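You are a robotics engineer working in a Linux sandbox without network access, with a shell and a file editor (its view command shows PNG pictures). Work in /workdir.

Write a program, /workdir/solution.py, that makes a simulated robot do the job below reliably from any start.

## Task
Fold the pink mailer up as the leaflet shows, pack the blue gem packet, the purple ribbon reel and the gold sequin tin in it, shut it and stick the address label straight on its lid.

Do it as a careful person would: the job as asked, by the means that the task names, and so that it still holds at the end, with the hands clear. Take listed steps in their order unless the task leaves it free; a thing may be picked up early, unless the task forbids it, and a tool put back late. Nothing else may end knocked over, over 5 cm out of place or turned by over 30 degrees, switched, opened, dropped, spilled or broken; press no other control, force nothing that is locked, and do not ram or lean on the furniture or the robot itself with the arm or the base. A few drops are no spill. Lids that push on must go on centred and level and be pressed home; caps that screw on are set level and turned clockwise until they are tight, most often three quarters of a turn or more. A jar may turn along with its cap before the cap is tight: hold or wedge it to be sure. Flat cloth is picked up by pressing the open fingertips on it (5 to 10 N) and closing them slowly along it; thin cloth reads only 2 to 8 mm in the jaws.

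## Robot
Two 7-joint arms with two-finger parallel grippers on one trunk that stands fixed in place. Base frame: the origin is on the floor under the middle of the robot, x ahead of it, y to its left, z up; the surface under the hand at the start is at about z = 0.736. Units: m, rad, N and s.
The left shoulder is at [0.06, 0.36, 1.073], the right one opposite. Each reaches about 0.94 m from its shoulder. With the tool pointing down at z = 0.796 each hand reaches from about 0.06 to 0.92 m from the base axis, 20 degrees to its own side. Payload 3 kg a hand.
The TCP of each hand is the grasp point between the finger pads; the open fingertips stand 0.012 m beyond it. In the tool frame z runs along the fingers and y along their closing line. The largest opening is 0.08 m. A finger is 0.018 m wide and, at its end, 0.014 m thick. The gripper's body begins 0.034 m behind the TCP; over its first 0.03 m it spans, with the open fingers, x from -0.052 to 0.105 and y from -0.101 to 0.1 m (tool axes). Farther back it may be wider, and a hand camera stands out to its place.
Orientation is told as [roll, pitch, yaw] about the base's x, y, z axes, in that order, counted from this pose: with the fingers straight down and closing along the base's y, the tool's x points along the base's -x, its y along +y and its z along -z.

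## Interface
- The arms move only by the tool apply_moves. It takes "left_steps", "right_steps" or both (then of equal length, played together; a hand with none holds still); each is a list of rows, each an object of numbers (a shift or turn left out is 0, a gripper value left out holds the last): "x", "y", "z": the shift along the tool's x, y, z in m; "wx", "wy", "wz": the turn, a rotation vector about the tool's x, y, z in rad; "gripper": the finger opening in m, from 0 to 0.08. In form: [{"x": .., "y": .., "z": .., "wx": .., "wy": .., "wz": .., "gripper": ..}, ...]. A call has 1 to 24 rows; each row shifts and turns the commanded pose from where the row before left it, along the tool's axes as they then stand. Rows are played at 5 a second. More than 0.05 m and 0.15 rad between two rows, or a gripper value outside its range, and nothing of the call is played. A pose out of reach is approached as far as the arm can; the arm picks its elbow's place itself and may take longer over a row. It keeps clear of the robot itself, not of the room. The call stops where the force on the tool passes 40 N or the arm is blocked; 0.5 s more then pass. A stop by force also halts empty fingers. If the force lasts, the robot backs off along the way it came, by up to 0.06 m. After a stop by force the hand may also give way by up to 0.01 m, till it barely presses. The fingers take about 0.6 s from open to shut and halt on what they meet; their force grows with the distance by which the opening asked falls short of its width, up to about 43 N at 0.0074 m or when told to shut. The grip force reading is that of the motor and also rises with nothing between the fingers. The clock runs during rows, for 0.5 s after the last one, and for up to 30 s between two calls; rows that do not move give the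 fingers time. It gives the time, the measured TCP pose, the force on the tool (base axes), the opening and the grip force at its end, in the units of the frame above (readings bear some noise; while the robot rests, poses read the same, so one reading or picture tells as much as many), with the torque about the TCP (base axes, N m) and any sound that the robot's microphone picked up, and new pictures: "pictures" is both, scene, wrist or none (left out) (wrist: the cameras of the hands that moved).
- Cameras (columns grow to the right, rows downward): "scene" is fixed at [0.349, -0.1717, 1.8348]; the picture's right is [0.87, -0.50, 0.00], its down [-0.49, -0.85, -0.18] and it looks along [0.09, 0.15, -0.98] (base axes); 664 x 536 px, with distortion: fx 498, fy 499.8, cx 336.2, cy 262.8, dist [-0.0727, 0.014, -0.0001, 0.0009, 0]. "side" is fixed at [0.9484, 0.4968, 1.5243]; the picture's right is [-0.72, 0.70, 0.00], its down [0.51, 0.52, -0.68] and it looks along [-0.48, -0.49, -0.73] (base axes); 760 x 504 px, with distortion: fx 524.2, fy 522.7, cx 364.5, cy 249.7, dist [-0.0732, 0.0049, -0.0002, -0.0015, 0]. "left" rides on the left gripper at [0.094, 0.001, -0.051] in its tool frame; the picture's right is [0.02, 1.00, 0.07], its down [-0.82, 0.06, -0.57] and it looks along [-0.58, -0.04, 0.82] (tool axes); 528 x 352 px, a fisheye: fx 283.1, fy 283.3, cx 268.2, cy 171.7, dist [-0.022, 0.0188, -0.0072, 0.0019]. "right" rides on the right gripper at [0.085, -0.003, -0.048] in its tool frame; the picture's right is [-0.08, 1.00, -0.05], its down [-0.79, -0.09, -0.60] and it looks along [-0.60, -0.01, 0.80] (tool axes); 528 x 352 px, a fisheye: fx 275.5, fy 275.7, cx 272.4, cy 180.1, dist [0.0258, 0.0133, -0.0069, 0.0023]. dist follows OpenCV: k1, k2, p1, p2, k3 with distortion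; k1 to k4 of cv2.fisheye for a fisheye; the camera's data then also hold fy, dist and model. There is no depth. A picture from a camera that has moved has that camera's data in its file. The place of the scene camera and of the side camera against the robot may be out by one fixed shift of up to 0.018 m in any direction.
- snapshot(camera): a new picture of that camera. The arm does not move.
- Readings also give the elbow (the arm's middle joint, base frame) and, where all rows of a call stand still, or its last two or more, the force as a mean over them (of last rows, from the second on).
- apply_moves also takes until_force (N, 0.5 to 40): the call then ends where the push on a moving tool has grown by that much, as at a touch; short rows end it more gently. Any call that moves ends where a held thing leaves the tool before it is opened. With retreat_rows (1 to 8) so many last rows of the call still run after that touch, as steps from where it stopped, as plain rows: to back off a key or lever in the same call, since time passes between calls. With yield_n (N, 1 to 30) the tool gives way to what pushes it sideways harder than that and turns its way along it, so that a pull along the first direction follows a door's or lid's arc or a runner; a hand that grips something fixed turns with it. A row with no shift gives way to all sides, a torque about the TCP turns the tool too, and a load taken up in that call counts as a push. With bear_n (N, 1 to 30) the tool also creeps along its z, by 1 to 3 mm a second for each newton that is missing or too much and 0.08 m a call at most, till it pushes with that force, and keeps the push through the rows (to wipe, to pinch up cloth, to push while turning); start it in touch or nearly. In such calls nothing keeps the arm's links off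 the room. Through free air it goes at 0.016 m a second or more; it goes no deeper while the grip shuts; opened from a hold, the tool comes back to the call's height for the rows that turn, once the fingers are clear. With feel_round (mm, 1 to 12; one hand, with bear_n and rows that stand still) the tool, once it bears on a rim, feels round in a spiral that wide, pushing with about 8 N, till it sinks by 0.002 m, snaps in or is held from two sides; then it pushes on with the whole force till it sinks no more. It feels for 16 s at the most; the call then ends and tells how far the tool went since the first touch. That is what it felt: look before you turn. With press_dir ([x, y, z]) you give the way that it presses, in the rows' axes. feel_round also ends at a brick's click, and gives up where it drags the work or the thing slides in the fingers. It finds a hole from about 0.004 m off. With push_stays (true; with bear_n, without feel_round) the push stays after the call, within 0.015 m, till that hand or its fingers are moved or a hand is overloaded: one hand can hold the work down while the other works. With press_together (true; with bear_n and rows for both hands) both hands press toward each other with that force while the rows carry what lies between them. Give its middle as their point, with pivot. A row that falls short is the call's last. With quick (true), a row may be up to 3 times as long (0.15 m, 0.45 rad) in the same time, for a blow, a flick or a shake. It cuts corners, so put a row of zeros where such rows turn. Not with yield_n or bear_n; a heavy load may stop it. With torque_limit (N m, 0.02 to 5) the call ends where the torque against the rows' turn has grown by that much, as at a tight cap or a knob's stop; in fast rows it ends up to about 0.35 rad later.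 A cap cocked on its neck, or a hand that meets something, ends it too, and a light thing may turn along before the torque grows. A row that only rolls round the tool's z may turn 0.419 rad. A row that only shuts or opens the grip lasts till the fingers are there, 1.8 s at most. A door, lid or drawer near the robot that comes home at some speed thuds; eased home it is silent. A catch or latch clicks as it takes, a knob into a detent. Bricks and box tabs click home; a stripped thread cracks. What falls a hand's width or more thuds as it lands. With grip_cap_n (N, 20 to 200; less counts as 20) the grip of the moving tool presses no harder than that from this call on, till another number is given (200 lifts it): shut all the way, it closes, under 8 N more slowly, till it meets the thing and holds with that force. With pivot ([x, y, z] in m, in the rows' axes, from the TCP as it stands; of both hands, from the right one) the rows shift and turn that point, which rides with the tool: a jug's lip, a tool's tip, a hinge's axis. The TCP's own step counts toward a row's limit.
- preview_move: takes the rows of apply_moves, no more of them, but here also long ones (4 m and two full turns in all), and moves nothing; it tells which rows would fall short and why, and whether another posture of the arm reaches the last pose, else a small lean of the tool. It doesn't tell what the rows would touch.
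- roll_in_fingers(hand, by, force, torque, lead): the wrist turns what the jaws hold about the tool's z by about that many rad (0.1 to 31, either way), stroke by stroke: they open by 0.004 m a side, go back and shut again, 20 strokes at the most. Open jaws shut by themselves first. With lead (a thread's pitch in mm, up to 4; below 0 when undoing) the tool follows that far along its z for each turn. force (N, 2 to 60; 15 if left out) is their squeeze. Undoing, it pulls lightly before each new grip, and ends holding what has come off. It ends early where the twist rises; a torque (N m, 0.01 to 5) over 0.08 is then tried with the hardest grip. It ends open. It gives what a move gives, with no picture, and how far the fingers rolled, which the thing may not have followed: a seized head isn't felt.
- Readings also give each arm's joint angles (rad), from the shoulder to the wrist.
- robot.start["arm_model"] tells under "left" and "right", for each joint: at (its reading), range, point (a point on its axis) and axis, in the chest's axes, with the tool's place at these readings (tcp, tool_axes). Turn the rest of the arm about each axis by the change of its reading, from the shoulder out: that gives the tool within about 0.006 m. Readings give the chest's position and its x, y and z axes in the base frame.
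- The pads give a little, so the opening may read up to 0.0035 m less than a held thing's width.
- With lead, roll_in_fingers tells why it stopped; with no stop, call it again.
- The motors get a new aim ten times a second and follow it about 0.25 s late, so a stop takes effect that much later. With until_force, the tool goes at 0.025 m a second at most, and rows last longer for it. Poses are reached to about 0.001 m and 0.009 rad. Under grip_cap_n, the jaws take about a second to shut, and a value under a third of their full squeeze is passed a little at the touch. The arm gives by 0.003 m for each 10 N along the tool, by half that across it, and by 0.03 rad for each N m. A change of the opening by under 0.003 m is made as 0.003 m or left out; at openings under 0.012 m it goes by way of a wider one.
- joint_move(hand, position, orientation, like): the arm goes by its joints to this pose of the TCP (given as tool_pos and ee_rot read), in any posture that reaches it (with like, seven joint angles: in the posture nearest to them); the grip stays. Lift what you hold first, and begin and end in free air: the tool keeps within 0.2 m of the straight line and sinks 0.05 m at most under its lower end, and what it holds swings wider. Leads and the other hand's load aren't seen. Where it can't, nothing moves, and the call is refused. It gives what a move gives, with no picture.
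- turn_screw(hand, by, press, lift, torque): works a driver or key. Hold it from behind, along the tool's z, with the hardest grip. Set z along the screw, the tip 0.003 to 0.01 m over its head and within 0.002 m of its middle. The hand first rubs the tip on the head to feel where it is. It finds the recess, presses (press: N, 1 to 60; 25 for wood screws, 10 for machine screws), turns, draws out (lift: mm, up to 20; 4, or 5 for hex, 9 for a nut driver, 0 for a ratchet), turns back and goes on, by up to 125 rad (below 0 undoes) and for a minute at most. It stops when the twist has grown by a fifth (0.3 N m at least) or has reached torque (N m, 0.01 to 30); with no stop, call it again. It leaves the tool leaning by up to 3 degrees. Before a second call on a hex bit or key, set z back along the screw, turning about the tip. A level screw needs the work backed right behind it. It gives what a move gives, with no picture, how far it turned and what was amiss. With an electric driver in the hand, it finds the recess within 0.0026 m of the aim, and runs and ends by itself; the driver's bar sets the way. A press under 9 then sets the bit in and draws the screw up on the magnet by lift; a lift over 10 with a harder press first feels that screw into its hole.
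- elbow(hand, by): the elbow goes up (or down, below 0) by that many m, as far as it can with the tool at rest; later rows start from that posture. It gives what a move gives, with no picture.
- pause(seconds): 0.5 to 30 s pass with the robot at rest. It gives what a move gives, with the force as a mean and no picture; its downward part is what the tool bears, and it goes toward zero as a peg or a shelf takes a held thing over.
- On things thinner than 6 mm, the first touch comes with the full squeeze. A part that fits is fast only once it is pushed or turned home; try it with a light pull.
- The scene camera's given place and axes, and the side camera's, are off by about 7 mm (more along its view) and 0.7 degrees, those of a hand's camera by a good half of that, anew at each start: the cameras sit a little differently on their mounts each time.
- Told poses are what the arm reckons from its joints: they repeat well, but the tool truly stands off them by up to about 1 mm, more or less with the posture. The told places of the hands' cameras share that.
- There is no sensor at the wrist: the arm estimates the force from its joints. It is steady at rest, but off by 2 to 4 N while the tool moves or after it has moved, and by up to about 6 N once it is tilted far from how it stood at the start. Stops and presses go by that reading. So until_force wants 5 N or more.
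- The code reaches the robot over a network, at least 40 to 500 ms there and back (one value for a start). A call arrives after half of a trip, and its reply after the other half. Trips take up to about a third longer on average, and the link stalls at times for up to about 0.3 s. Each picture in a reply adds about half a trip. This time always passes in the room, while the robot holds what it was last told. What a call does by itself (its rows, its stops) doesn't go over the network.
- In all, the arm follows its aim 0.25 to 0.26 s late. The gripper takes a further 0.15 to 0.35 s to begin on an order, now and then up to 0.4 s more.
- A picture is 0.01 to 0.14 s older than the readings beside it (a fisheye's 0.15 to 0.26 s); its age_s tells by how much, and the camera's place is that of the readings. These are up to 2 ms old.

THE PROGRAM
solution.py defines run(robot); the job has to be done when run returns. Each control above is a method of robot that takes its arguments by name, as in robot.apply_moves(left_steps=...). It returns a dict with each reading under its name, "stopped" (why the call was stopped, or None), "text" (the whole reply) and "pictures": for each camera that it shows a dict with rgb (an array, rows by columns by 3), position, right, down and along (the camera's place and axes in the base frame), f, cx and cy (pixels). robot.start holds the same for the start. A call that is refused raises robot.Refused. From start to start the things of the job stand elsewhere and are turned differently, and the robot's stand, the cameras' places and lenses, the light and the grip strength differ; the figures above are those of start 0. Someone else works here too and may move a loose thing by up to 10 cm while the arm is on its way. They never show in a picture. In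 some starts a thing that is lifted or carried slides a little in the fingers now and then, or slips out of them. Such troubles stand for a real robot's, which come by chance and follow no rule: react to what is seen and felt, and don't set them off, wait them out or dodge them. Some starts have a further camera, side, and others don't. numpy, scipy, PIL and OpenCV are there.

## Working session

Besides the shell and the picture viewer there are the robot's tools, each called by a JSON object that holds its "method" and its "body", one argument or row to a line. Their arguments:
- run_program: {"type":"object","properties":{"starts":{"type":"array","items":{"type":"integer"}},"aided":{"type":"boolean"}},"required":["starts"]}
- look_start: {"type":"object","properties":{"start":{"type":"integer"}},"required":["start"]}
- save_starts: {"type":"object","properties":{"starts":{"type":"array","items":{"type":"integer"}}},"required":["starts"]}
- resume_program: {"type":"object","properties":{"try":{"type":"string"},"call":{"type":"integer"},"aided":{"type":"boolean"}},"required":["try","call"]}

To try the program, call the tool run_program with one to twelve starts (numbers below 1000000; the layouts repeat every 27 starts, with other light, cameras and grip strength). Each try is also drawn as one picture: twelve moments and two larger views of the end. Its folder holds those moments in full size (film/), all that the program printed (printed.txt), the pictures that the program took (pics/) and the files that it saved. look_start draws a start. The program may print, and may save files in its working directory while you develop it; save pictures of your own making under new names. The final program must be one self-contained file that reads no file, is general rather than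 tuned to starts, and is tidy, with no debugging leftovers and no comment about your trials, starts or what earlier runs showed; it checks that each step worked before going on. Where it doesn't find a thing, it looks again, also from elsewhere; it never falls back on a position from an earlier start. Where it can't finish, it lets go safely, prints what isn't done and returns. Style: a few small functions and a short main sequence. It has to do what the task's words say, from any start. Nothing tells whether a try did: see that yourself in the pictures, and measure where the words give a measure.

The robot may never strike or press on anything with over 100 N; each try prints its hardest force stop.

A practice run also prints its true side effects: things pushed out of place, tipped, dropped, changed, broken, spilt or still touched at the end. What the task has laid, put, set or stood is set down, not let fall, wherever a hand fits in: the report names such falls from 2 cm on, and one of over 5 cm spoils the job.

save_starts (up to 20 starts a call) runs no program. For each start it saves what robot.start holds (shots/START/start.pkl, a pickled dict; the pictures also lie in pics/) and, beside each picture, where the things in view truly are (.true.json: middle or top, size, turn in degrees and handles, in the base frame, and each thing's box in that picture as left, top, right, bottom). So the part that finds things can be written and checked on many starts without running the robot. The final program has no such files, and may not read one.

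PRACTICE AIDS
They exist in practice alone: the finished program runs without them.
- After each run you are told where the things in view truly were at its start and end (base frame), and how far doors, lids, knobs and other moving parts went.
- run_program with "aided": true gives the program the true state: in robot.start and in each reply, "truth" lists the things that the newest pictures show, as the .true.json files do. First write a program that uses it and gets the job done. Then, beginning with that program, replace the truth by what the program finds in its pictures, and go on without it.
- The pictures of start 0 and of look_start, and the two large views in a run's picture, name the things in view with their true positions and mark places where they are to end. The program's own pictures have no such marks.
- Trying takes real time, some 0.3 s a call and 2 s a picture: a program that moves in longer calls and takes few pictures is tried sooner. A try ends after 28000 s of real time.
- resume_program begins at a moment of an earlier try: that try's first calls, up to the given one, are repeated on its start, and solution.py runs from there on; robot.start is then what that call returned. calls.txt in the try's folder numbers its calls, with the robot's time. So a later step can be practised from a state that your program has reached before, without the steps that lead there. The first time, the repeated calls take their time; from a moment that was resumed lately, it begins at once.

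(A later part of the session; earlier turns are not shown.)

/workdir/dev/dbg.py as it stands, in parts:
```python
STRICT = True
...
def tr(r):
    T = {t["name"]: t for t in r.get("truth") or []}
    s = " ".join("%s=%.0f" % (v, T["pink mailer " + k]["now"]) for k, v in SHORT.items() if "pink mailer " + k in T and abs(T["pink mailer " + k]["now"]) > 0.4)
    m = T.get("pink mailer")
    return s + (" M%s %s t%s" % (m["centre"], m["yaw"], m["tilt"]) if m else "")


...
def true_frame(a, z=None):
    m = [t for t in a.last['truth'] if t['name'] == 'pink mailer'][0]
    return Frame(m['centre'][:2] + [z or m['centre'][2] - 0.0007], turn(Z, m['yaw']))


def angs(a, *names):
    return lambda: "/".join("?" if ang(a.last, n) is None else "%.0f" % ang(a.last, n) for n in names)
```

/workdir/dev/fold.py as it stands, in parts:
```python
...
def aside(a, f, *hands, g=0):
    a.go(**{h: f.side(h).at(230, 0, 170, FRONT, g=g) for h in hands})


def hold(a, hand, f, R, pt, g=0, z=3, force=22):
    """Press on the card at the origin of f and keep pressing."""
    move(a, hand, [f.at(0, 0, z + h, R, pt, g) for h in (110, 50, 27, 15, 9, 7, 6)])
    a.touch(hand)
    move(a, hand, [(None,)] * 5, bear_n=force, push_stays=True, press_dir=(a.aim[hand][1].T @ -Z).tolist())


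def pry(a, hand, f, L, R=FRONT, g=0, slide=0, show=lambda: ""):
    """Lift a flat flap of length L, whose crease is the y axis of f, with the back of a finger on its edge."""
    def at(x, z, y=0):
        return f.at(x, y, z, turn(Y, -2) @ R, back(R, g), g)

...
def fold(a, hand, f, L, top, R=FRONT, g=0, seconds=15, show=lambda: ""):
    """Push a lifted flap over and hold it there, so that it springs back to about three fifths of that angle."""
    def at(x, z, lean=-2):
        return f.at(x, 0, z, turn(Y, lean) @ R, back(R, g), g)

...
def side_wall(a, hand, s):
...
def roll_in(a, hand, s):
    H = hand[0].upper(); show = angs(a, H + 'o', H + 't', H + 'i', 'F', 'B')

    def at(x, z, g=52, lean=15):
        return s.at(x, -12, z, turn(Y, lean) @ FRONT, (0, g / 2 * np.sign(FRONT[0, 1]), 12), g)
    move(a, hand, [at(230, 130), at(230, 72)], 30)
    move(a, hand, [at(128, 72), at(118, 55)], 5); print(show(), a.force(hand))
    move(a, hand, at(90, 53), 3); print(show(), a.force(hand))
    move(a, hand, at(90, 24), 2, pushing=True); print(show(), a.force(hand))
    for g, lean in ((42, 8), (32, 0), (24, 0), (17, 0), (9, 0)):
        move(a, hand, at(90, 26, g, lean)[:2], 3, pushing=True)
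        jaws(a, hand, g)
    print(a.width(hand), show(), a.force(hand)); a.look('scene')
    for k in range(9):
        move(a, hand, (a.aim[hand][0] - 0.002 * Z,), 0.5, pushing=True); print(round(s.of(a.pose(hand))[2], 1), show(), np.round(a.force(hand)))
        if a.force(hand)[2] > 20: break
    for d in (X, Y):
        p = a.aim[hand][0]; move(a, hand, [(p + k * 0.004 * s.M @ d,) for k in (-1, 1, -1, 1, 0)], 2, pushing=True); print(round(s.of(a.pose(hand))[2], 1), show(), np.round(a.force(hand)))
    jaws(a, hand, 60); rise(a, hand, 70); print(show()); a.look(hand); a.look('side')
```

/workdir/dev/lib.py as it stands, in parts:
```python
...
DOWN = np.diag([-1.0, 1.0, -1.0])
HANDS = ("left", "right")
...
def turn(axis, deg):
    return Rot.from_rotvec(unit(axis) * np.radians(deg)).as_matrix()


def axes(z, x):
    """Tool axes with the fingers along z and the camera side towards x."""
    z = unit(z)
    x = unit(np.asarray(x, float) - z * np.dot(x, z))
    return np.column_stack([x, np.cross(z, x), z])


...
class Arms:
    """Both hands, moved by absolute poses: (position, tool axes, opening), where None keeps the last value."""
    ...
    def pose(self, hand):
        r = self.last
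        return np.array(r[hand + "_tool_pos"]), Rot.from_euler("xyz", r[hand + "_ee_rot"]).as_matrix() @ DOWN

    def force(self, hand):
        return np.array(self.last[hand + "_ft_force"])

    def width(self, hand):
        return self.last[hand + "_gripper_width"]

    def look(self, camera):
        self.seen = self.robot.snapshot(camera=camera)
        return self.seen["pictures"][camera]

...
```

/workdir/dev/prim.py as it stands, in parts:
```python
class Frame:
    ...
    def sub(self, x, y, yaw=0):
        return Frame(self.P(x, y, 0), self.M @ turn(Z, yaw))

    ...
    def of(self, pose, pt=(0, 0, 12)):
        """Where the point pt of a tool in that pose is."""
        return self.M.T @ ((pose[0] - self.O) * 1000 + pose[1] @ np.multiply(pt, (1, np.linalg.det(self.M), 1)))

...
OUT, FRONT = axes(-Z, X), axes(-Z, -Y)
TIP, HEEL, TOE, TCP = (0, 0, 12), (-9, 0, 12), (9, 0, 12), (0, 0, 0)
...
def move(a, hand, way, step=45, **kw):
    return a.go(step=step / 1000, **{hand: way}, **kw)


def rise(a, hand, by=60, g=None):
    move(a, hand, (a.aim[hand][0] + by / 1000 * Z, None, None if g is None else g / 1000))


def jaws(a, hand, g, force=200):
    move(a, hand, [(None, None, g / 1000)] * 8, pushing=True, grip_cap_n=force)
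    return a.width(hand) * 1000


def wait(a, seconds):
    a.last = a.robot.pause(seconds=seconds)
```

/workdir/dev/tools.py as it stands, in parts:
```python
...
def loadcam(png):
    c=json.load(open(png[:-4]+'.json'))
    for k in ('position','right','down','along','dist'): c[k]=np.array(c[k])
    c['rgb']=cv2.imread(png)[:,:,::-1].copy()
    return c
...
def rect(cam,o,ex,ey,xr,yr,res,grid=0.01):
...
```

```bash
cd /workdir && python3 - <<'E'
import json
L=[json.loads(l) for l in open('/workdir/runs/046_start15/log.txt')]
L0=[json.loads(l) for l in open('/workdir/runs/045_start15/log.txt')]
for n,kw,r in L0[50:73:2]+L:
    T={t['name'][12:]:t for t in r.get('truth') or []}
    print(r.get('time'),[(k[6:10],T[k]['centre'],T[k]['axis'],T[k].get('handles')) for k in ('right front ear','right back ear') if k in T],T.get('right wall top',{}).get('now'))
E
```

```text
409.2 [('fron', [0.487, -0.097, 0.772], [-0.1, 0.01, 0.99], [[0.504, -0.099, 0.77]]), ('back', [0.547, -0.104, 0.769], [0.03, 0.0, -1.0], [[0.53, -0.102, 0.764]])] 7.6
413.1 [('fron', [0.487, -0.097, 0.772], [-0.1, 0.01, 0.99], [[0.504, -0.099, 0.77]]), ('back', [0.547, -0.104, 0.769], [0.03, 0.0, -1.0], [[0.53, -0.102, 0.764]])] 8.8
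416.9 [('fron', [0.488, -0.098, 0.772], [-0.1, 0.01, 1.0], [[0.505, -0.1, 0.769]]), ('back', [0.548, -0.104, 0.769], [0.03, 0.0, -1.0], [[0.531, -0.103, 0.765]])] 9.0
420.1 [('fron', [0.489, -0.099, 0.772], [-0.09, 0.01, 1.0], [[0.506, -0.101, 0.769]]), ('back', [0.549, -0.105, 0.769], [0.03, 0.0, -1.0], [[0.532, -0.103, 0.765]])] 21.9
424.0 [('fron', [0.49, -0.1, 0.771], [-0.09, 0.01, 1.0], [[0.508, -0.102, 0.769]]), ('back', [0.55, -0.106, 0.769], [0.03, 0.0, -1.0], [[0.533, -0.104, 0.765]])] 35.5
428.2 [('fron', [0.49, -0.101, 0.772], [-0.09, 0.01, 1.0], [[0.507, -0.102, 0.77]]), ('back', [0.55, -0.106, 0.769], [0.03, -0.01, -1.0], [[0.533, -0.105, 0.765]])] 55.0
430.1 [('fron', [0.49, -0.101, 0.771], [-0.09, 0.01, 1.0], [[0.507, -0.102, 0.769]]), ('back', [0.55, -0.106, 0.769], [0.03, 0.0, -1.0], [[0.533, -0.105, 0.765]])] 57.7
432.3 [('fron', [0.49, -0.1, 0.771], [-0.09, 0.01, 1.0], [[0.507, -0.102, 0.769]]), ('back', [0.55, -0.106, 0.769], [0.03, 0.0, -1.0], [[0.533, -0.104, 0.765]])] 56.9
435.4 [('fron', [0.49, -0.1, 0.771], [-0.09, 0.01, 1.0], [[0.507, -0.102, 0.769]]), ('back', [0.549, -0.106, 0.769], [0.03, 0.0, -1.0], [[0.533, -0.104, 0.765]])] 58.4
438.4 [('fron', [0.49, -0.1, 0.771], [-0.09, 0.01, 1.0], [[0.507, -0.102, 0.769]]), ('back', [0.549, -0.106, 0.769], [0.03, 0.0, -1.0], [[0.533, -0.104, 0.765]])] 59.3
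441.5 [('fron', [0.49, -0.1, 0.771], [-0.09, 0.01, 1.0], [[0.507, -0.102, 0.769]]), ('back', [0.55, -0.106, 0.769], [0.02, 0.0, -1.0], [[0.533, -0.104, 0.765]])] 63.7
449.3 [('fron', [0.491, -0.1, 0.771], [-0.09, 0.01, 1.0], [[0.508, -0.102, 0.769]]), ('back', [0.55, -0.106, 0.769], [0.02, 0.0, -1.0], [[0.534, -0.104, 0.765]])] 69.3
449.3 [('fron', [0.491, -0.1, 0.771], [-0.09, 0.01, 1.0], [[0.508, -0.102, 0.769]]), ('back', [0.55, -0.106, 0.769], [0.02, 0.0, -1.0], [[0.534, -0.104, 0.765]])] 69.3
451.9 [('fron', [0.491, -0.1, 0.771], [-0.09, 0.01, 1.0], [[0.508, -0.102, 0.769]]), ('back', [0.55, -0.106, 0.769], [0.02, 0.0, -1.0], [[0.534, -0.104, 0.765]])] 69.4
454.7 [('fron', [0.491, -0.1, 0.771], [-0.09, 0.01, 1.0], [[0.508, -0.102, 0.769]]), ('back', [0.55, -0.106, 0.769], [0.02, 0.0, -1.0], [[0.534, -0.104, 0.765]])] 63.2
458.0 [('fron', [0.491, -0.1, 0.771], [-0.09, 0.01, 1.0], [[0.508, -0.102, 0.769]]), ('back', [0.55, -0.106, 0.769], [0.02, 0.0, -1.0], [[0.534, -0.104, 0.765]])] 63.5
460.3 [('fron', [0.491, -0.1, 0.771], [-0.09, 0.01, 1.0], [[0.508, -0.102, 0.769]]), ('back', [0.55, -0.106, 0.769], [0.02, 0.0, -1.0], [[0.534, -0.104, 0.765]])] 63.0
461.9 [('fron', [0.491, -0.1, 0.771], [-0.09, 0.01, 1.0], [[0.508, -0.102, 0.769]]), ('back', [0.55, -0.106, 0.769], [0.02, 0.0, -1.0], [[0.534, -0.104, 0.765]])] 68.9
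463.2 [('fron', [0.491, -0.1, 0.771], [-0.09, 0.01, 1.0], [[0.508, -0.102, 0.769]]), ('back', [0.55, -0.106, 0.769], [0.03, 0.0, -1.0], [[0.534, -0.104, 0.765]])] 69.8
465.1 [('fron', [0.491, -0.1, 0.771], [-0.09, 0.01, 1.0], [[0.508, -0.102, 0.769]]), ('back', [0.55, -0.106, 0.769], [0.02, 0.0, -1.0], [[0.534, -0.104, 0.765]])] 70.4
466.5 [('fron', [0.491, -0.1, 0.771], [-0.09, 0.01, 1.0], [[0.508, -0.102, 0.769]]), ('back', [0.55, -0.106, 0.769], [0.02, 0.0, -1.0], [[0.534, -0.104, 0.765]])] 70.6
469.4 [('fron', [0.491, -0.1, 0.771], [-0.09, 0.01, 1.0], [[0.508, -0.102, 0.769]]), ('back', [0.55, -0.106, 0.769], [0.02, 0.0, -1.0], [[0.534, -0.104, 0.765]])] 70.1
None [('fron', [0.491, -0.1, 0.771], [-0.09, 0.01, 1.0], [[0.508, -0.102, 0.769]]), ('back', [0.55, -0.106, 0.769], [0.02, 0.0, -1.0], [[0.534, -0.104, 0.765]])] 70.1
471.0 [('fron', [0.491, -0.1, 0.771], [-0.09, 0.01, 1.0], [[0.508, -0.102, 0.769]]), ('back', [0.55, -0.106, 0.769], [0.02, 0.0, -1.0], [[0.534, -0.104, 0.765]])] 70.0
474.2 [('fron', [0.491, -0.1, 0.771], [-0.09, 0.01, 1.0], [[0.508, -0.102, 0.769]]), ('back', [0.55, -0.106, 0.769], [0.03, 0.0, -1.0], [[0.533, -0.104, 0.765]])] 60.3
475.3 [('fron', [0.491, -0.1, 0.771], [-0.09, 0.01, 1.0], [[0.508, -0.102, 0.769]])] 56.2
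```

```bash
cd /workdir && cat runs/044_start15/printed.txt | head -40; python3 - <<'E'
import json,numpy as np
L=[json.loads(l) for l in open('/workdir/runs/044_start15/log.txt')]
o=[]
for i,(n,kw,r) in enumerate(L):
    T={t['name'][12:]:t for t in r.get('truth') or []}
    F=T.get('front wall',{}).get('now')
    for k in ('right front ear','left front ear'):
        if F is None and k in T: ax=T[k]['axis']; F='~%.0f'%(90+np.degrees(np.arcsin(ax[0]*np.sign(ax[2]))))
    o.append('%d:%s F%s r%s l%s'%(i,r.get('time'),F,T.get('right front ear',{}).get('now',''),T.get('left front ear',{}).get('now','')))
print(' | '.join(o[:90]))
E
```

```text
# F
0.1 | e0.0 15 9.0 | e-3.0 39 11.0 rest 15 148 [ 6.  4. 15.] > 93
lfe=-32 rfe=-32 M[0.532, -0.019, 0.74] -91.0 t0
# ears right
0.2 | e0.0 25 5.0 | e-1.0 49 2.0 rest 21 151 [-1. -1.  1.] > 90
55/? 152/84 > 90/?
lfe=-32 rfe=90 rbe=90 M[0.532, -0.016, 0.74] -92.0 t0
# ears left
-0.6 | e0.0 26 7.0 | e-1.0 49 1.0 rest 22 150 [2. 0. 1.] > 90
55/? 153/84 > 91/?
lfe=91 rfe=90 lbe=90 rbe=90 M[0.533, -0.019, 0.74] -92.0 t0
# B
w 0.0029 19.3
49/?/?/89 [2.8 2.4 3.6]
?/?/?/89 [-1.3 -0.1 10.7]
F=84 B=77 rfe=90 rbe=89 M[0.528, -0.019, 0.74] -93.0 t0
F=84 B=82 rfe=90 rbe=85 M[0.52, -0.015, 0.74] -97.0 t0 [0.4 1.7 3.3]
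?/?/?/86 [-5.2  2.4 15.5]
F=84 B=90 lfe=92 lbe=91 Lo=0 M[0.527, -0.016, 0.74] -96.0 t0
# side
0.0 | e-1.0 6/7/7 6.0 | e-4.0 1/22/16 3.0 rest 0/6/2 -0/6/2 [-0. -2.  0.] > ?/?/2
w 0.0 -0/6/2
-0/?/? [ 0.1  0.3 -0.5]
rest -0/?/?
F=87 B=91 lfe=103 rfe=90 lbe=106 M[0.528, -0.008, 0.74] -96.0 t0
# roll
-0/6/?/?/? [ 0.4  0.9 -0.8]
-0/?/?/87/? [ 0.4  0.4 -0.4]
-0/?/?/87/? [0.4 3.6 0.3]
0.0096 -0/6/?/?/? [-1.8  1.7  0.1]
24.3 -0/6/?/?/? [-2.  3.  1.]
22.7 -0/6/?/?/? [-3.  1.  2.]
21.2 -0/6/?/?/? [-2.  0.  3.]
18.9 -0/6/?/?/? [-1.  2.  0.]
16.2 -0/6/?/?/? [-1.  2.  3.]
14.3 -0/6/?/?/? [-0. -0.  1.]
12.5 -0/6/?/?/? [-2.  0.  1.]
10.9 -0/6/?/?/? [-3.  1.  1.]
10.3 -0/6/?/?/? [-1.  2.  4.]
10.0 -0/6/?/?/? [-1. -2.  3.]
0:0.0 F~90 r l-0.0 | 1:1.4 F~90 r-0.0 l-0.0 | 2:None F~90 r-0.0 l-0.0 | 3:5.1 F0.0 r l-0.0 | 4:7.2 F0.0 r l0.0 | 5:8.9 F0.0 r l0.0 | 6:12.6 F0.0 r0.0 l0.0 | 7:14.7 F0.0 r l0.0 | 8:16.9 F-0.0 r l0.0 | 9:17.8 F-0.0 r l0.0 | 10:20.4 F-0.0 r l0.0 | 11:21.9 F-0.0 r l0.0 | 12:25.4 F14.8 r l0.0 | 13:29.0 F0.1 r l0.4 | 14:30.7 F0.1 r l0.4 | 15:31.7 F0.1 r l0.4 | 16:32.6 F0.0 r l0.4 | 17:33.5 F0.0 r l0.4 | 18:38.2 F38.6 r l0.4 | 19:43.0 F14.9 r0.3 l0.4 | 20:47.5 F34.6 r0.3 l0.4 | 21:52.9 F148.2 r-29.9 l-29.9 | 22:68.6 F154.4 r-57.0 l-57.0 | 23:72.5 F92.7 r-32.5 l-32.5 | 24:73.8 F92.7 r-32.5 l-32.5 | 25:77.7 F~93 r-32.5 l-32.5 | 26:None F~93 r-32.5 l-32.5 | 27:81.3 FNone r l | 28:83.8 FNone r l | 29:85.6 FNone r l | 30:88.1 FNone r l | 31:89.8 FNone r l | 32:91.9 FNone r l | 33:92.8 FNone r l | 34:95.3 FNone r l | 35:97.0 FNone r l | 36:100.3 FNone r l | 37:103.5 FNone r l | 38:105.2 FNone r l | 39:106.2 FNone r l | 40:110.7 FNone r l | 41:113.0 FNone r l | 42:117.2 FNone r l | 43:122.5 FNone r l | 44:138.2 FNone r l | 45:141.3 FNone r l | 46:143.9 F92.7 r-31.2 l | 47:None F92.7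 r-31.2 l | 48:148.5 F~93 r54.9 l | 49:152.3 F84.5 r151.6 l | 50:168.0 F84.5 r151.1 l | 51:170.9 F~84 r90.1 l | 52:172.2 F84.3 r90.1 l | 53:174.3 F~84 r90.1 l-32.5 | 54:None F~84 r90.1 l-32.5 | 55:178.0 FNone r l | 56:180.2 FNone r l | 57:181.9 FNone r l | 58:184.4 FNone r l | 59:186.1 FNone r l | 60:188.3 FNone r l | 61:189.2 FNone r l | 62:191.9 FNone r l | 63:193.4 FNone r l | 64:196.7 FNone r l | 65:199.9 FNone r l | 66:201.6 FNone r l | 67:202.5 FNone r l | 68:207.1 FNone r l | 69:209.4 FNone r l | 70:213.5 FNone r l | 71:218.9 FNone r l | 72:234.6 FNone r l | 73:237.7 FNone r l | 74:240.4 F78.2 r l-19.6 | 75:None F78.2 r l-19.6 | 76:245.1 F~92 r l54.8 | 77:248.8 F84.3 r l152.8 | 78:264.5 F84.2 r l152.3 | 79:267.4 F~84 r l90.7 | 80:268.9 F84.1 r l90.7 | 81:271.0 F~84 r90.0 l90.7 | 82:276.5 F84.1 r l90.7 | 83:278.6 F84.1 r l90.7 | 84:280.3 F84.1 r l90.7 | 85:283.5 F~84 r l90.7 | 86:287.4 F~84 r l90.7 | 87:291.1 F~84 r90.0 l90.7 | 88:296.2 F~84 r90.0 l90.7 | 89:None F~84 r90.0 l90.7
```

```bash
cd /workdir && cat > dev/e16.py <<'E'

def run(robot):
    a = Arms(robot); s = f = true_frame(a, .7393); hand = 'right'
    show = angs(a, 'Ro', 'Rt', 'Ri', 'F', 'B')
    def ax():
        return [t['axis'][0] for t in a.last['truth'] if t['name'][12:] in ('right front ear', 'right back ear')]
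    def say(t): print(t, np.round(s.of(a.pose(hand)), 1), show(), ax(), np.round(s.M.T @ a.force(hand)), a.width(hand))
    jaws(a, hand, 50); rise(a, hand, 70)
    move(a, hand, [s.at(60, -85, 90, FRONT, g=0), s.at(60, -85, 52, FRONT)], 20); say('front')
    for y in (-66, -63, -61):
        move(a, hand, s.at(60, y, 52, FRONT), 2, pushing=True); say('push')
    move(a, hand, [s.at(60, -85, 52, FRONT), s.at(60, -85, 90, FRONT)], 20); say('off')
    s = true_frame(a, .7393)
    move(a, hand, [s.at(85, -12, 90, FRONT, g=60), s.at(85, -12, 40, FRONT), s.at(85, -12, 26, FRONT)], 10); say('over')
    jaws(a, hand, 0, 20); jaws(a, hand, 0, 20); say('squeeze')
    jaws(a, hand, 10); say('10')
    for k in range(9):
        move(a, hand, (a.aim[hand][0] - 0.002 * Z,), 0.5, pushing=True); say('down')
        if a.force(hand)[2] > 20: break
    jaws(a, hand, 0, 30); say('squeeze')
    jaws(a, hand, 40); say('open')
    rise(a, hand, 70); say('up'); a.look('right')
E
dev/mk prim.py fold.py dbg.py e16.py
```

```text
(no output)
```

{"method": "resume_program", "body": {
  "try": "045_start15",
  "call": 153,
  "aided": true
}}

```text
start 15: the program ran to its end; ended at 496 s after 23 calls; force stops 0; side effects: kit box left back ear is still touched; picture: runs/047_start15/film.png
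truly, at the start (base frame, m): pink mailer middle [0.526, -0.018, 0.74], turned -92.0 degrees; blue gem packet middle [0.582, 0.26, 0.748], turned -102.0 degrees; pink mailer inside top [0.53, -0.018, 0.742], turned -92.0 degrees; purple ribbon reel middle [0.324, 0.202, 0.747], turned 98.0 degrees; gold sequin tin middle [0.605, -0.264, 0.746], turned -97.0 degrees; address label middle [0.654, -0.375, 0.814], turned -94.0 degrees; label feeder middle [0.702, -0.379, 0.776], turned -94.0 degrees; pink mailer left inner wall middle [0.532, 0.168, 0.74], turned to -0.0 degrees (shut 90.0, open 0.0); pink mailer left wall top middle [0.531, 0.135, 0.74], turned to -0.0 degrees (shut 90.0, open 0.0); pink mailer left outer wall middle [0.53, 0.101, 0.74], turned to -0.0 degrees (shut 90.0, open 0.0); pink mailer right inner wall middle [0.521, -0.204, 0.74], turned to -0.0 degrees (shut 90.0, open 0.0); pink mailer left back ear middle [0.61, 0.087, 0.74], turned to 0.0 degrees (shut 90.0, open 0.0); pink mailer left front ear middle [0.449, 0.092, 0.74], turned to -0.0 degrees (shut 90.0, open 0.0); pink mailer right wall top middle [0.522, -0.171, 0.74], turned to -0.0 degrees (shut 90.0, open 0.0); pink mailer right back ear middle [0.604, -0.128, 0.74], turned to 0.0 degrees (shut 90.0, open 0.0); pink mailer right outer wall middle [0.523, -0.137, 0.74], turned to -0.0 degrees (shut 90.0, open 0.0)
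truly, at the end (base frame, m): pink mailer middle [0.531, -0.018, 0.74], turned -96.0 degrees; blue gem packet middle [0.582, 0.26, 0.748], turned -102.0 degrees; pink mailer inside top [0.535, -0.018, 0.742], turned -96.0 degrees; purple ribbon reel middle [0.324, 0.202, 0.747], turned 98.0 degrees; gold sequin tin middle [0.605, -0.264, 0.746], turned -97.0 degrees; address label middle [0.654, -0.375, 0.814], turned -94.0 degrees; pink mailer right wall top middle [0.522, -0.103, 0.803], turned to 56.6 degrees (shut 90.0, open 0.0); pink mailer left outer wall middle [0.543, 0.1, 0.741], turned to 0.7 degrees (shut 90.0, open 0.0); pink mailer left wall top middle [0.546, 0.134, 0.741], turned to 0.2 degrees (shut 90.0, open 0.0); pink mailer left back ear middle [0.567, 0.062, 0.769], turned to 93.6 degrees (shut 90.0, open 0.0); pink mailer right inner wall middle [0.524, -0.09, 0.777], turned to 103.1 degrees (shut 90.0, open 0.0); pink mailer right outer wall middle [0.522, -0.106, 0.771], turned to 90.0 degrees (shut 90.0, open 0.0); pink mailer left front ear middle [0.511, 0.069, 0.769], turned to 90.6 degrees (shut 90.0, open 0.0); pink mailer right front ear middle [0.494, -0.1, 0.769], turned to 89.6 degrees (shut 90.0, open 0.0); pink mailer right lid wing middle [0.571, -0.122, 0.851], turned to -1.4 degrees (shut 90.0, open 0.0); pink mailer left inner wall middle [0.55, 0.167, 0.742], turned to 0.0 degrees (shut 90.0, open 0.0)
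truly, parts that move: pink mailer left inner wall turns from 90 (shut) to 0 (open) degrees: -0 at the start, -0 to -0 on the way, 0 at the end; pink mailer left wall top turns from 90 (shut) to 0 (open) degrees: -0 at the start, -0 to 0.2 on the way, 0.2 at the end; pink mailer left outer wall turns from 90 (shut) to 0 (open) degrees: -0 at the start, -0 to 0.7 on the way, 0.7 at the end; pink mailer right inner wall turns from 90 (shut) to 0 (open) degrees: -0 at the start, -0 to 122 on the way, 103.1 at the end; pink mailer left back ear turns from 90 (shut) to 0 (open) degrees: 0 at the start, 0 to 93.6 on the way, 93.6 at the end; pink mailer left front ear turns from 90 (shut) to 0 (open) degrees: -0 at the start, -0 to 90.6 on the way, 90.6 at the end; pink mailer right wall top turns from 90 (shut) to 0 (open) degrees: -0 at the start, -0 to 69.3 on the way, 56.6 at the end; pink mailer right back ear turns from 90 (shut) to 0 (open) degrees: 0 at the start, 0 to 0 on the way, 0 at the end
front [ 59.5 -84.   51.8] ?/54/99/85/? [-0.09] [-1. -2.  0.] 0.0
push [ 59.6 -65.5  51.4] 89/52/96/87/? [-0.05] [-3. -1. -1.] 0.0
push [ 59.3 -62.3  51.7] 89/52/94/90/? [-0.01] [-2. -0. -2.] 0.0
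push [ 59.1 -60.8  51.8] 89/51/93/92/? [0.03] [-1. -1. -2.] 0.0
off [ 59.5 -84.2  89.7] ?/50/92/92/? [0.03] [-1.  0. -0.] 0.0
over [ 84.3 -11.9  25.5] 88/49/98/?/? [0.03] [-0. -1.  0.] 0.0602
squeeze [ 85.1 -11.4  25.6] 90/58/121/?/? [0.02] [ 1. -1. -1.] 0.0089
10 [ 84.4 -11.4  25.8] 90/58/120/?/? [0.02] [ 1. -1. -1.] 0.0104
down [ 84.3 -11.4  24.7] 90/58/120/?/? [0.02] [-0. -1.  1.] 0.0104
down [ 84.4 -11.6  22.7] 90/58/120/?/? [0.02] [ 1. -2.  1.] 0.0106
down [ 84.6 -11.5  21.2] 90/58/120/?/? [0.02] [ 2. -3.  4.] 0.0104
down [ 84.5 -11.3  21.1] 90/58/120/?/? [0.02] [ 2. -2.  8.] 0.0104
down [ 84.4 -11.2  20.9] 90/60/118/?/? [0.02] [ 3. -4. 13.] 0.0106
down [ 84.4 -11.1  20.2] 90/66/113/?/? [0.02] [ 1. -3. 17.] 0.0101
down [ 84.3 -11.   20.1] 90/67/112/?/? [0.02] [ 2. -5. 20.] 0.0101
down [ 84.3 -11.   20. ] 90/68/111/?/? [0.02] [ 3. -6. 25.] 0.0102
squeeze [ 84.7 -10.9  20. ] 90/68/112/?/? [0.02] [ 4. -7. 26.] 0.0092
open [ 84.7 -11.3  21. ] 90/59/106/?/? [0.02] [ 1. -1.  3.] 0.0402
up [ 84.7 -11.8  80.4] 90/57/104/?/? [0.02] [ 1. -1.  0.] 0.0402
```

```bash
cd /workdir; cat > dev/e16.py <<'E'

def run(robot):
    global STRICT; STRICT = False
    a = Arms(robot); s = f = true_frame(a, .7393); hand = 'right'
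    show = angs(a, 'Ro', 'Rt', 'Ri')
    def say(t): print(t, np.round(s.of(a.pose(hand)), 1), show(), np.round(s.M.T @ a.force(hand)), a.width(hand))
    a.look('left')
    jaws(a, hand, 50); say('open')
    for k in range(9):
        move(a, hand, (a.aim[hand][0] - 0.002 * Z,), 0.5, pushing=True); say('down')
        if a.force(hand)[2] > 32: break
    a.look('left')
    jaws(a, hand, 10); say('10')
    jaws(a, hand, 0); say('squeeze'); wait(a, 10); say('wait'); a.look('left')
    jaws(a, hand, 40); say('open')
    rise(a, hand, 70); say('up')
    move(a, hand, s.at(40, 0, 75, axes(-Z, -X), g=80)[:1]) if 0 else None
E
dev/mk prim.py fold.py dbg.py e16.py
```

```text
(no output)
```

{"method": "resume_program", "body": {
  "try": "045_start15",
  "call": 153,
  "aided": true
}}

```text
start 15: the program ran to its end; ended at 479 s after 12 calls; force stops 0; side effects: kit box left back ear is still touched; picture: runs/048_start15/film.png
truly, at the start (base frame, m): pink mailer middle [0.526, -0.018, 0.74], turned -92.0 degrees; blue gem packet middle [0.582, 0.26, 0.748], turned -102.0 degrees; pink mailer inside top [0.53, -0.018, 0.742], turned -92.0 degrees; purple ribbon reel middle [0.324, 0.202, 0.747], turned 98.0 degrees; gold sequin tin middle [0.605, -0.264, 0.746], turned -97.0 degrees; address label middle [0.654, -0.375, 0.814], turned -94.0 degrees; label feeder middle [0.702, -0.379, 0.776], turned -94.0 degrees; pink mailer left inner wall middle [0.532, 0.168, 0.74], turned to -0.0 degrees (shut 90.0, open 0.0); pink mailer left wall top middle [0.531, 0.135, 0.74], turned to -0.0 degrees (shut 90.0, open 0.0); pink mailer left outer wall middle [0.53, 0.101, 0.74], turned to -0.0 degrees (shut 90.0, open 0.0); pink mailer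 right inner wall middle [0.521, -0.204, 0.74], turned to -0.0 degrees (shut 90.0, open 0.0); pink mailer left back ear middle [0.61, 0.087, 0.74], turned to 0.0 degrees (shut 90.0, open 0.0); pink mailer left front ear middle [0.449, 0.092, 0.74], turned to -0.0 degrees (shut 90.0, open 0.0); pink mailer right wall top middle [0.522, -0.171, 0.74], turned to -0.0 degrees (shut 90.0, open 0.0); pink mailer right back ear middle [0.604, -0.128, 0.74], turned to 0.0 degrees (shut 90.0, open 0.0); pink mailer right outer wall middle [0.523, -0.137, 0.74], turned to -0.0 degrees (shut 90.0, open 0.0)
truly, at the end (base frame, m): pink mailer middle [0.531, -0.019, 0.74], turned -95.0 degrees; blue gem packet middle [0.582, 0.26, 0.748], turned -102.0 degrees; pink mailer inside top [0.535, -0.019, 0.742], turned -95.0 degrees; purple ribbon reel middle [0.324, 0.202, 0.747], turned 98.0 degrees; gold sequin tin middle [0.605, -0.264, 0.746], turned -97.0 degrees; address label middle [0.654, -0.375, 0.814], turned -94.0 degrees; pink mailer right wall top middle [0.523, -0.104, 0.803], turned to 56.4 degrees (shut 90.0, open 0.0); pink mailer left outer wall middle [0.542, 0.1, 0.741], turned to 0.8 degrees (shut 90.0, open 0.0); pink mailer left wall top middle [0.546, 0.134, 0.741], turned to 0.2 degrees (shut 90.0, open 0.0); pink mailer right inner wall middle [0.524, -0.09, 0.778], turned to 102.5 degrees (shut 90.0, open 0.0); pink mailer left back ear middle [0.567, 0.062, 0.769], turned to 92.3 degrees (shut 90.0, open 0.0); pink mailer right front ear middle [0.492, -0.1, 0.771], turned to 89.5 degrees (shut 90.0, open 0.0); pink mailer right outer wall middle [0.523, -0.107, 0.771], turned to 89.8 degrees (shut 90.0, open 0.0); pink mailer left front ear middle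 [0.508, 0.069, 0.771], turned to 90.6 degrees (shut 90.0, open 0.0); pink mailer left inner wall middle [0.549, 0.166, 0.742], turned to 0.0 degrees (shut 90.0, open 0.0); pink mailer right lid wing middle [0.572, -0.122, 0.851], turned to -1.4 degrees (shut 90.0, open 0.0)
truly, parts that move: pink mailer left inner wall turns from 90 (shut) to 0 (open) degrees: -0 at the start, -0 to -0 on the way, 0 at the end; pink mailer left wall top turns from 90 (shut) to 0 (open) degrees: -0 at the start, -0 to 0.2 on the way, 0.2 at the end; pink mailer left outer wall turns from 90 (shut) to 0 (open) degrees: -0 at the start, -0 to 1.2 on the way, 0.8 at the end; pink mailer right inner wall turns from 90 (shut) to 0 (open) degrees: -0 at the start, -0 to 109.8 on the way, 102.5 at the end; pink mailer left back ear turns from 90 (shut) to 0 (open) degrees: 0 at the start, 0 to 92.3 on the way, 92.3 at the end; pink mailer left front ear turns from 90 (shut) to 0 (open) degrees: -0 at the start, -0 to 90.6 on the way, 90.6 at the end; pink mailer right wall top turns from 90 (shut) to 0 (open) degrees: -0 at the start, -0 to 71.6 on the way, 56.4 at the end; pink mailer right back ear turns from 90 (shut) to 0 (open) degrees: 0 at the start, 0 to 0 on the way, 0 at the end
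open [ 84.7 -13.5  20.8] 90/60/106 [ 1. -2.  4.] 0.0494
down [ 83.8 -13.3  20.2] 90/67/94 [ 3. -6. 25.] 0.0494
down [ 83.8 -13.2  19.9] 90/69/91 [ 4. -6. 30.] 0.0494
down [ 83.9 -13.2  19.7] 90/71/88 [ 5. -8. 35.] 0.0494
10 [ 82.7 -13.2  19.7] 90/71/103 [ 3. -8. 34.] 0.013
squeeze [ 82.9 -13.2  19.7] 90/71/104 [  5. -10.  35.] 0.0125
wait [ 84.2 -13.   19.5] 90/70/108 [  5. -10.  36.] 0.0107
open [ 84.9 -12.7  21.1] 90/60/105 [-1.  0.  2.] 0.0402
up [ 85.  -15.2  76. ] 90/56/103 [-1. -1. -2.] 0.0402
```

```bash
cd /workdir && ls runs/048_start15/pics; python3 - <<'E'
import cv2,glob,numpy as np
fs=sorted(glob.glob('/workdir/runs/048_start15/pics/*left.png'))
ims=[cv2.imread(f) for f in fs]
big=[cv2.resize(np.clip(i[60:330,0:240]*1.8,0,255).astype('uint8')[::-1,::-1],None,fx=2,fy=2,interpolation=cv2.INTER_CUBIC) for i in ims[-3:]]
cv2.imwrite('/workdir/v/a.png',np.hstack(big))
E
```

```text
193_left.json
193_left.png
198_left.json
198_left.png
203_left.json
203_left.png
```

View /workdir/v/a.png

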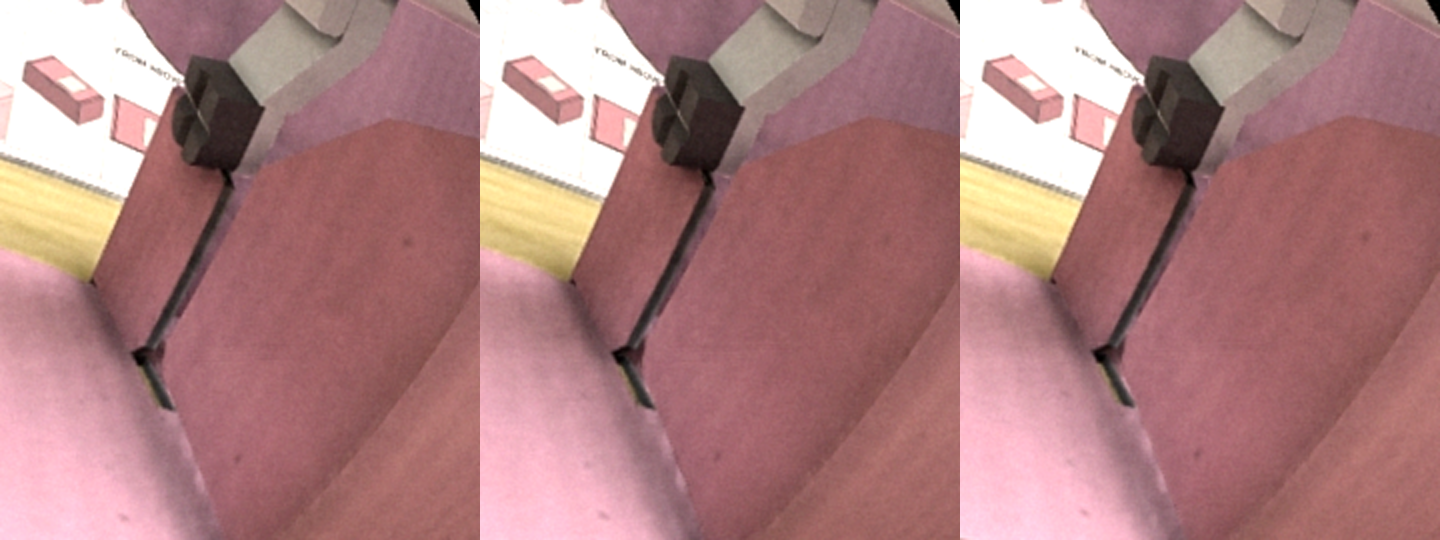

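```bash
cd /workdir && python3 - <<'E'
s=open('dev/fold.py').read()
i=s.index("    for g, lean in ((42, 8)")
s=s[:i]+'''    for g, lean in ((42, 8), (32, 0), (24, 0), (17, 0), (11, 0), (11, 0)):
        move(a, hand, at(90, 26, g, lean)[:2], 3, pushing=True)
        jaws(a, hand, g)
    print(a.width(hand), show(), a.force(hand))
    for k in range(9):
        move(a, hand, (a.aim[hand][0] - 0.002 * Z,), 0.5, pushing=True); print(round(s.of(a.pose(hand))[2], 1), show(), np.round(a.force(hand)), a.width(hand))
        if a.force(hand)[2] > 20: break
    a.look(hand)
    jaws(a, hand, 0, 20); print(show(), a.width(hand)); a.look(hand)
    jaws(a, hand, 60); rise(a, hand, 70); print(show()); a.look(hand)
'''
open('dev/fold.py','w').write(s)
E
cat > dev/e15.py <<'E'

def run(robot):
    a = Arms(robot); f = true_frame(a); now = lambda: true_frame(a, f.O[2])
    aside(a, f, *HANDS)
    hold(a, "left", f.sub(-20, 0, 180), turn(Y, 40) @ DOWN, HEEL, 66); a.look('right')
    pry(a, "right", f.sub(153, 22), 63, show=angs(a, 'Rt', 'Ri')); rise(a, "right", 90)
    side_wall(a, 'right', now()); roll_in(a, 'right', now()); print(tr(a.last))
E
dev/mk prim.py fold.py dbg.py e15.py; python3 dev/mock.py 15
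```

```text
             gap    1 (8, 8)@56 joint (0.5, 'r4', 38) low  18 ymin -0.49 leaflet 0.10
```

```bash
cd /workdir && sed -i 's/f.sub(-20, 0, 180)/f.sub(-65, 0, 180)/' dev/e15.py && dev/mk prim.py fold.py dbg.py e15.py; python3 dev/mock.py 15
```

```text
             gap    1 (8, 8)@43 joint (0.5, 'r4', 38) low  18 ymin -0.49 leaflet 0.10
```

{"method": "run_program", "body": {
  "starts": [15],
  "aided": true
}}

```text
start 15: the program ran to its end; ended at 150 s after 64 calls; force stops 0; side effects: kit box is still touched; picture: runs/049_start15/film.png
truly, at the start (base frame, m): pink mailer middle [0.526, -0.018, 0.74], turned -92.0 degrees; blue gem packet middle [0.582, 0.26, 0.748], turned -102.0 degrees; pink mailer inside top [0.53, -0.018, 0.742], turned -92.0 degrees; purple ribbon reel middle [0.324, 0.202, 0.747], turned 98.0 degrees; gold sequin tin middle [0.605, -0.264, 0.746], turned -97.0 degrees; address label middle [0.654, -0.375, 0.814], turned -94.0 degrees; label feeder middle [0.702, -0.379, 0.776], turned -94.0 degrees; pink mailer left inner wall middle [0.532, 0.168, 0.74], turned to -0.0 degrees (shut 90.0, open 0.0); pink mailer left wall top middle [0.531, 0.135, 0.74], turned to -0.0 degrees (shut 90.0, open 0.0); pink mailer left outer wall middle [0.53, 0.101, 0.74], turned to -0.0 degrees (shut 90.0, open 0.0); pink mailer right inner wall middle [0.521, -0.204, 0.74], turned to -0.0 degrees (shut 90.0, open 0.0); pink mailer left back ear middle [0.61, 0.087, 0.74], turned to 0.0 degrees (shut 90.0, open 0.0); pink mailer left front ear middle [0.449, 0.092, 0.74], turned to -0.0 degrees (shut 90.0, open 0.0); pink mailer right wall top middle [0.522, -0.171, 0.74], turned to -0.0 degrees (shut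 90.0, open 0.0); pink mailer right back ear middle [0.604, -0.128, 0.74], turned to 0.0 degrees (shut 90.0, open 0.0); pink mailer right outer wall middle [0.523, -0.137, 0.74], turned to -0.0 degrees (shut 90.0, open 0.0)
truly, at the end (base frame, m): pink mailer middle [0.528, -0.017, 0.74], turned -92.0 degrees; blue gem packet middle [0.582, 0.26, 0.748], turned -102.0 degrees; pink mailer inside top [0.532, -0.017, 0.742], turned -92.0 degrees; purple ribbon reel middle [0.324, 0.202, 0.747], turned 98.0 degrees; gold sequin tin middle [0.605, -0.264, 0.746], turned -97.0 degrees; address label middle [0.654, -0.375, 0.814], turned -94.0 degrees; pink mailer right inner wall middle [0.525, -0.122, 0.812], turned to 83.9 degrees (shut 90.0, open 0.0); pink mailer left outer wall middle [0.532, 0.102, 0.74], turned to 0.1 degrees (shut 90.0, open 0.0); pink mailer right wall top middle [0.524, -0.145, 0.791], turned to 8.8 degrees (shut 90.0, open 0.0); pink mailer right outer wall middle [0.525, -0.124, 0.765], turned to 51.8 degrees (shut 90.0, open 0.0); pink mailer left wall top middle [0.533, 0.136, 0.741], turned to -0.0 degrees (shut 90.0, open 0.0); pink mailer left back ear middle [0.612, 0.088, 0.74], turned to 0.1 degrees (shut 90.0, open 0.0); pink mailer left front ear middle [0.451, 0.093, 0.74], turned to 0.1 degrees (shut 90.0, open 0.0); pink mailer front wall middle [0.447, -0.014, 0.74], turned to 0.0 degrees (shut 90.0, open 0.0); pink mailer back wall middle [0.61, -0.019, 0.74], turned to 0.0 degrees (shut 90.0, open 0.0); pink mailer right front ear middle [0.445, -0.122, 0.74], turned to 0.0 degrees (shut 90.0, open 0.0)
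truly, parts that move: pink mailer left inner wall turns from 90 (shut) to 0 (open) degrees: -0 at the start, -0 to -0 on the way, -0 at the end; pink mailer left wall top turns from 90 (shut) to 0 (open) degrees: -0 at the start, -0 to -0 on the way, -0 at the end; pink mailer left outer wall turns from 90 (shut) to 0 (open) degrees: -0 at the start, -0 to 0.1 on the way, 0.1 at the end; pink mailer right inner wall turns from 90 (shut) to 0 (open) degrees: -0 at the start, -0 to 154.7 on the way, 83.9 at the end; pink mailer left back ear turns from 90 (shut) to 0 (open) degrees: 0 at the start, 0 to 0.1 on the way, 0.1 at the end; pink mailer left front ear turns from 90 (shut) to 0 (open) degrees: -0 at the start, -0 to 0.1 on the way, 0.1 at the end; pink mailer right wall top turns from 90 (shut) to 0 (open) degrees: -0 at the start, -2.2 to 25.5 on the way, 8.8 at the end; pink mailer right back ear turns from 90 (shut) to 0 (open) degrees: 0 at the start, 0 to 0 on the way, 0 at the end
0.0 | e1 14/14 7.0 | e2 12/32 9.0 rest 1/13
6/11/132 [ 2. -2.  1.] > ?/1/73
w 0.0029 2/3/85
85/-2/20 [-2.7 -1.9  1.5]
rest 48/-1/44
80/6/98/0/0 [0.5 0.9 0.4]
91/5/90/0/0 [-0.7 -0.4  0.5]
91/8/117/0/0 [0.4 0.6 0.8]
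0.0113 90/18/154/0/? [ 1.  -1.5 -0.5]
23.5 90/18/154/0/? [-2.  0.  1.] 0.0114
23.1 90/18/154/0/? [-2.  0.  4.] 0.0114
23.0 90/18/154/0/? [-4. -1.  9.] 0.0116
23.0 91/17/154/0/? [-6. -2. 14.] 0.0118
22.9 91/17/154/0/? [-8. -3. 19.] 0.012
22.9 91/17/154/0/? [-7. -2. 23.] 0.012
91/26/154/0/? 0.0059
52/9/84/0/0
Ro=52 Rt=9 Ri=84 M[0.528, -0.017, 0.74] -92.0 t0
```

```bash
cd /workdir && ls runs/049_start15/pics; grep -l . runs/*/pics/*right.json | wc -l; python3 - <<'E'
import sys; sys.path.insert(0,'dev')
from tools import *
fs=sorted(glob.glob('runs/049_start15/pics/*right.png'))
ims=[cv2.imread(f) for f in fs]
cv2.imwrite('v/a.png',np.vstack([np.hstack(ims[-5:-3]),np.hstack(ims[-3:-1])]))
E
```

```text
000_left.json
000_left.png
000_right.json
000_right.png
000_scene.json
000_scene.png
000_side.json
000_side.png
006_right.json
006_right.png
027_right.json
027_right.png
079_right.json
079_right.png
081_right.json
081_right.png
085_right.json
085_right.png
107
```

View /workdir/v/a.png

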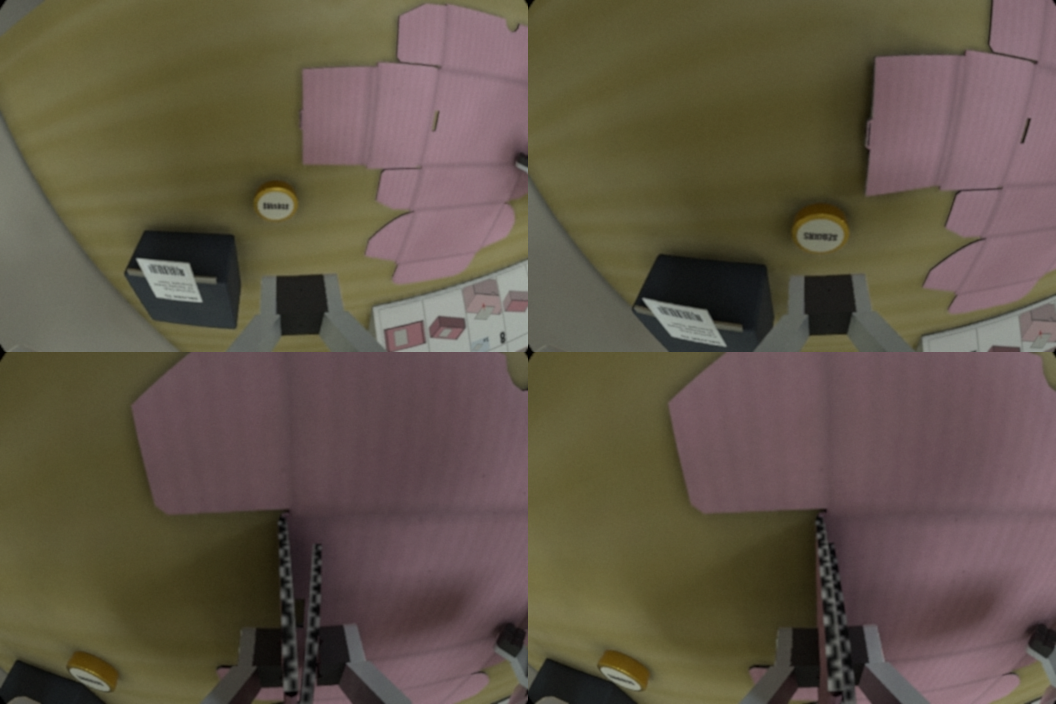

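```bash
cd /workdir && python3 - <<'E'
import sys; sys.path.insert(0,'dev')
from tools import *
M=turn(Z,-92)
for f,O in (('006',(.526,-.018)),('027',(.526,-.018)),('079',(.528,-.017))):
    c=loadcam('runs/049_start15/pics/%s_right.png'%f)
    im=rect(c,(*O,.7418),M[:,0],M[:,1],(.06,.23),(-.125,.125),.0001,0).astype(float)
    m=(im[...,0]-im[...,1])/(im.sum(2)+20)  # blue-green
    m=cv2.GaussianBlur(m,(0,0),3)
    thr=(np.median(m[m>0])+np.median(m[m<-.05]))/2
    def cross(v): return np.nonzero(np.diff(v>thr))[0]
    for x in (70,90,100,106,125,140,152,160,180,210):
        print(f,'x',x,np.round(125-cross(m[:,(x-60)*10])/10,1))
    for y in (-80,0,30): print(f,'y',y,np.round(60+cross(m[(125-y)*10])/10,1))
E
```

```text
006 x 70 [-116.6 -122.3]
006 x 90 [ 117.2  111.8 -114.2 -118.6]
006 x 100 [ 122.4  109.9 -113.5 -116.9]
006 x 106 [ 109.5 -112.9 -115.9]
006 x 125 [  99.9 -102.7 -113.2]
006 x 140 [  53.   -56.5 -111.3]
006 x 152 [  49.4  -52.8 -110. ]
006 x 160 [  47.4  -51.9 -109.3]
006 x 180 [  46.7  -50.9 -108. ]
006 x 210 [  45.2  -49.1 -107.2]
006 y -80 [132.9]
006 y 0 [ 79.6  82.  219.4]
006 y 30 [217.]
027 x 70 []
027 x 90 [119.6 113.1]
027 x 100 [111.9]
027 x 106 [110.8]
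027 x 125 [99.9]
027 x 140 [ 54.8 -55.6 -89.2]
027 x 152 [ 50.  -51.5 -87.1]
027 x 160 [ 51.  -51.  -85.9]
027 x 180 [ 54.  -49.3 -83.2]
027 x 210 [ 54.4 -16.8 -80.7]
027 y -80 [129.8]
027 y 0 [213.1]
027 y 30 [210.2]
079 x 70 []
079 x 90 [-54.3 -55.8]
079 x 100 [116.7  50.7  49.6  15.4 -55.9]
079 x 106 [115.9  12.2 -56. ]
079 x 125 [  55.7  -56.  -104.9 -113.7]
079 x 140 [  87.2 -117.6]
079 x 152 [ 108.  -121.3]
079 x 160 [ 121.8 -124. ]
079 x 180 []
079 x 210 [-103.7]
079 y -80 [136.2 226.1]
079 y 0 [81.  84.7 91.2]
079 y 30 [115.1]
```

```bash
cd /workdir && cat > dev/e16.py <<'E'

def run(robot):
    a = Arms(robot); s = f = true_frame(a, .7393); hand = 'right'
    show = angs(a, 'Ro', 'Rt', 'Ri')
    def ax():
        T = {t['name'].split(' ', 3)[-1]: t['axis'][0] * np.sign(t['axis'][2]) for t in a.last['truth'] if t['name'].endswith('ear')}
        return 'F%.0f B%.0f' % (90 + 57 * T.get('front ear', 9), 90 - 57 * T.get('back ear', 9))
    def say(t): print(t, np.round(s.of(a.pose(hand)), 1), show(), ax(), np.round(s.M.T @ a.force(hand)), a.width(hand))
    def press():
        move(a, hand, s.at(85, -12, 26, FRONT), 10)
        jaws(a, hand, 0, 20); jaws(a, hand, 10)
        for k in range(9):
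            move(a, hand, (a.aim[hand][0] - 0.002 * Z,), 0.5, pushing=True)
            if a.force(hand)[2] > 6: say('down')
            if a.force(hand)[2] > 20: break
        jaws(a, hand, 0, 30); say('squeeze')
        jaws(a, hand, 40); say('open')
    jaws(a, hand, 50); rise(a, hand, 70)
    move(a, hand, [s.at(60, -85, 90, FRONT, g=0), s.at(60, -85, 52, FRONT)], 20)
    move(a, hand, s.at(60, -63, 52, FRONT), 2, pushing=True); say('push')
    move(a, hand, [s.at(60, -85, 52, FRONT), s.at(60, -85, 90, FRONT)], 20)
    move(a, hand, [s.at(85, -12, 90, FRONT, g=60), s.at(85, -12, 40, FRONT), s.at(85, -12, 26, FRONT)], 10); say('over')
    for k in range(3):
        move(a, 'left', (a.aim['left'][0] + .001 * Z + .0015 * s.M @ Y,), 0.5, pushing=True); say('lift'); print(a.force('left'))
        press()
E
dev/mk prim.py fold.py dbg.py e16.py
```

```text
(no output)
```

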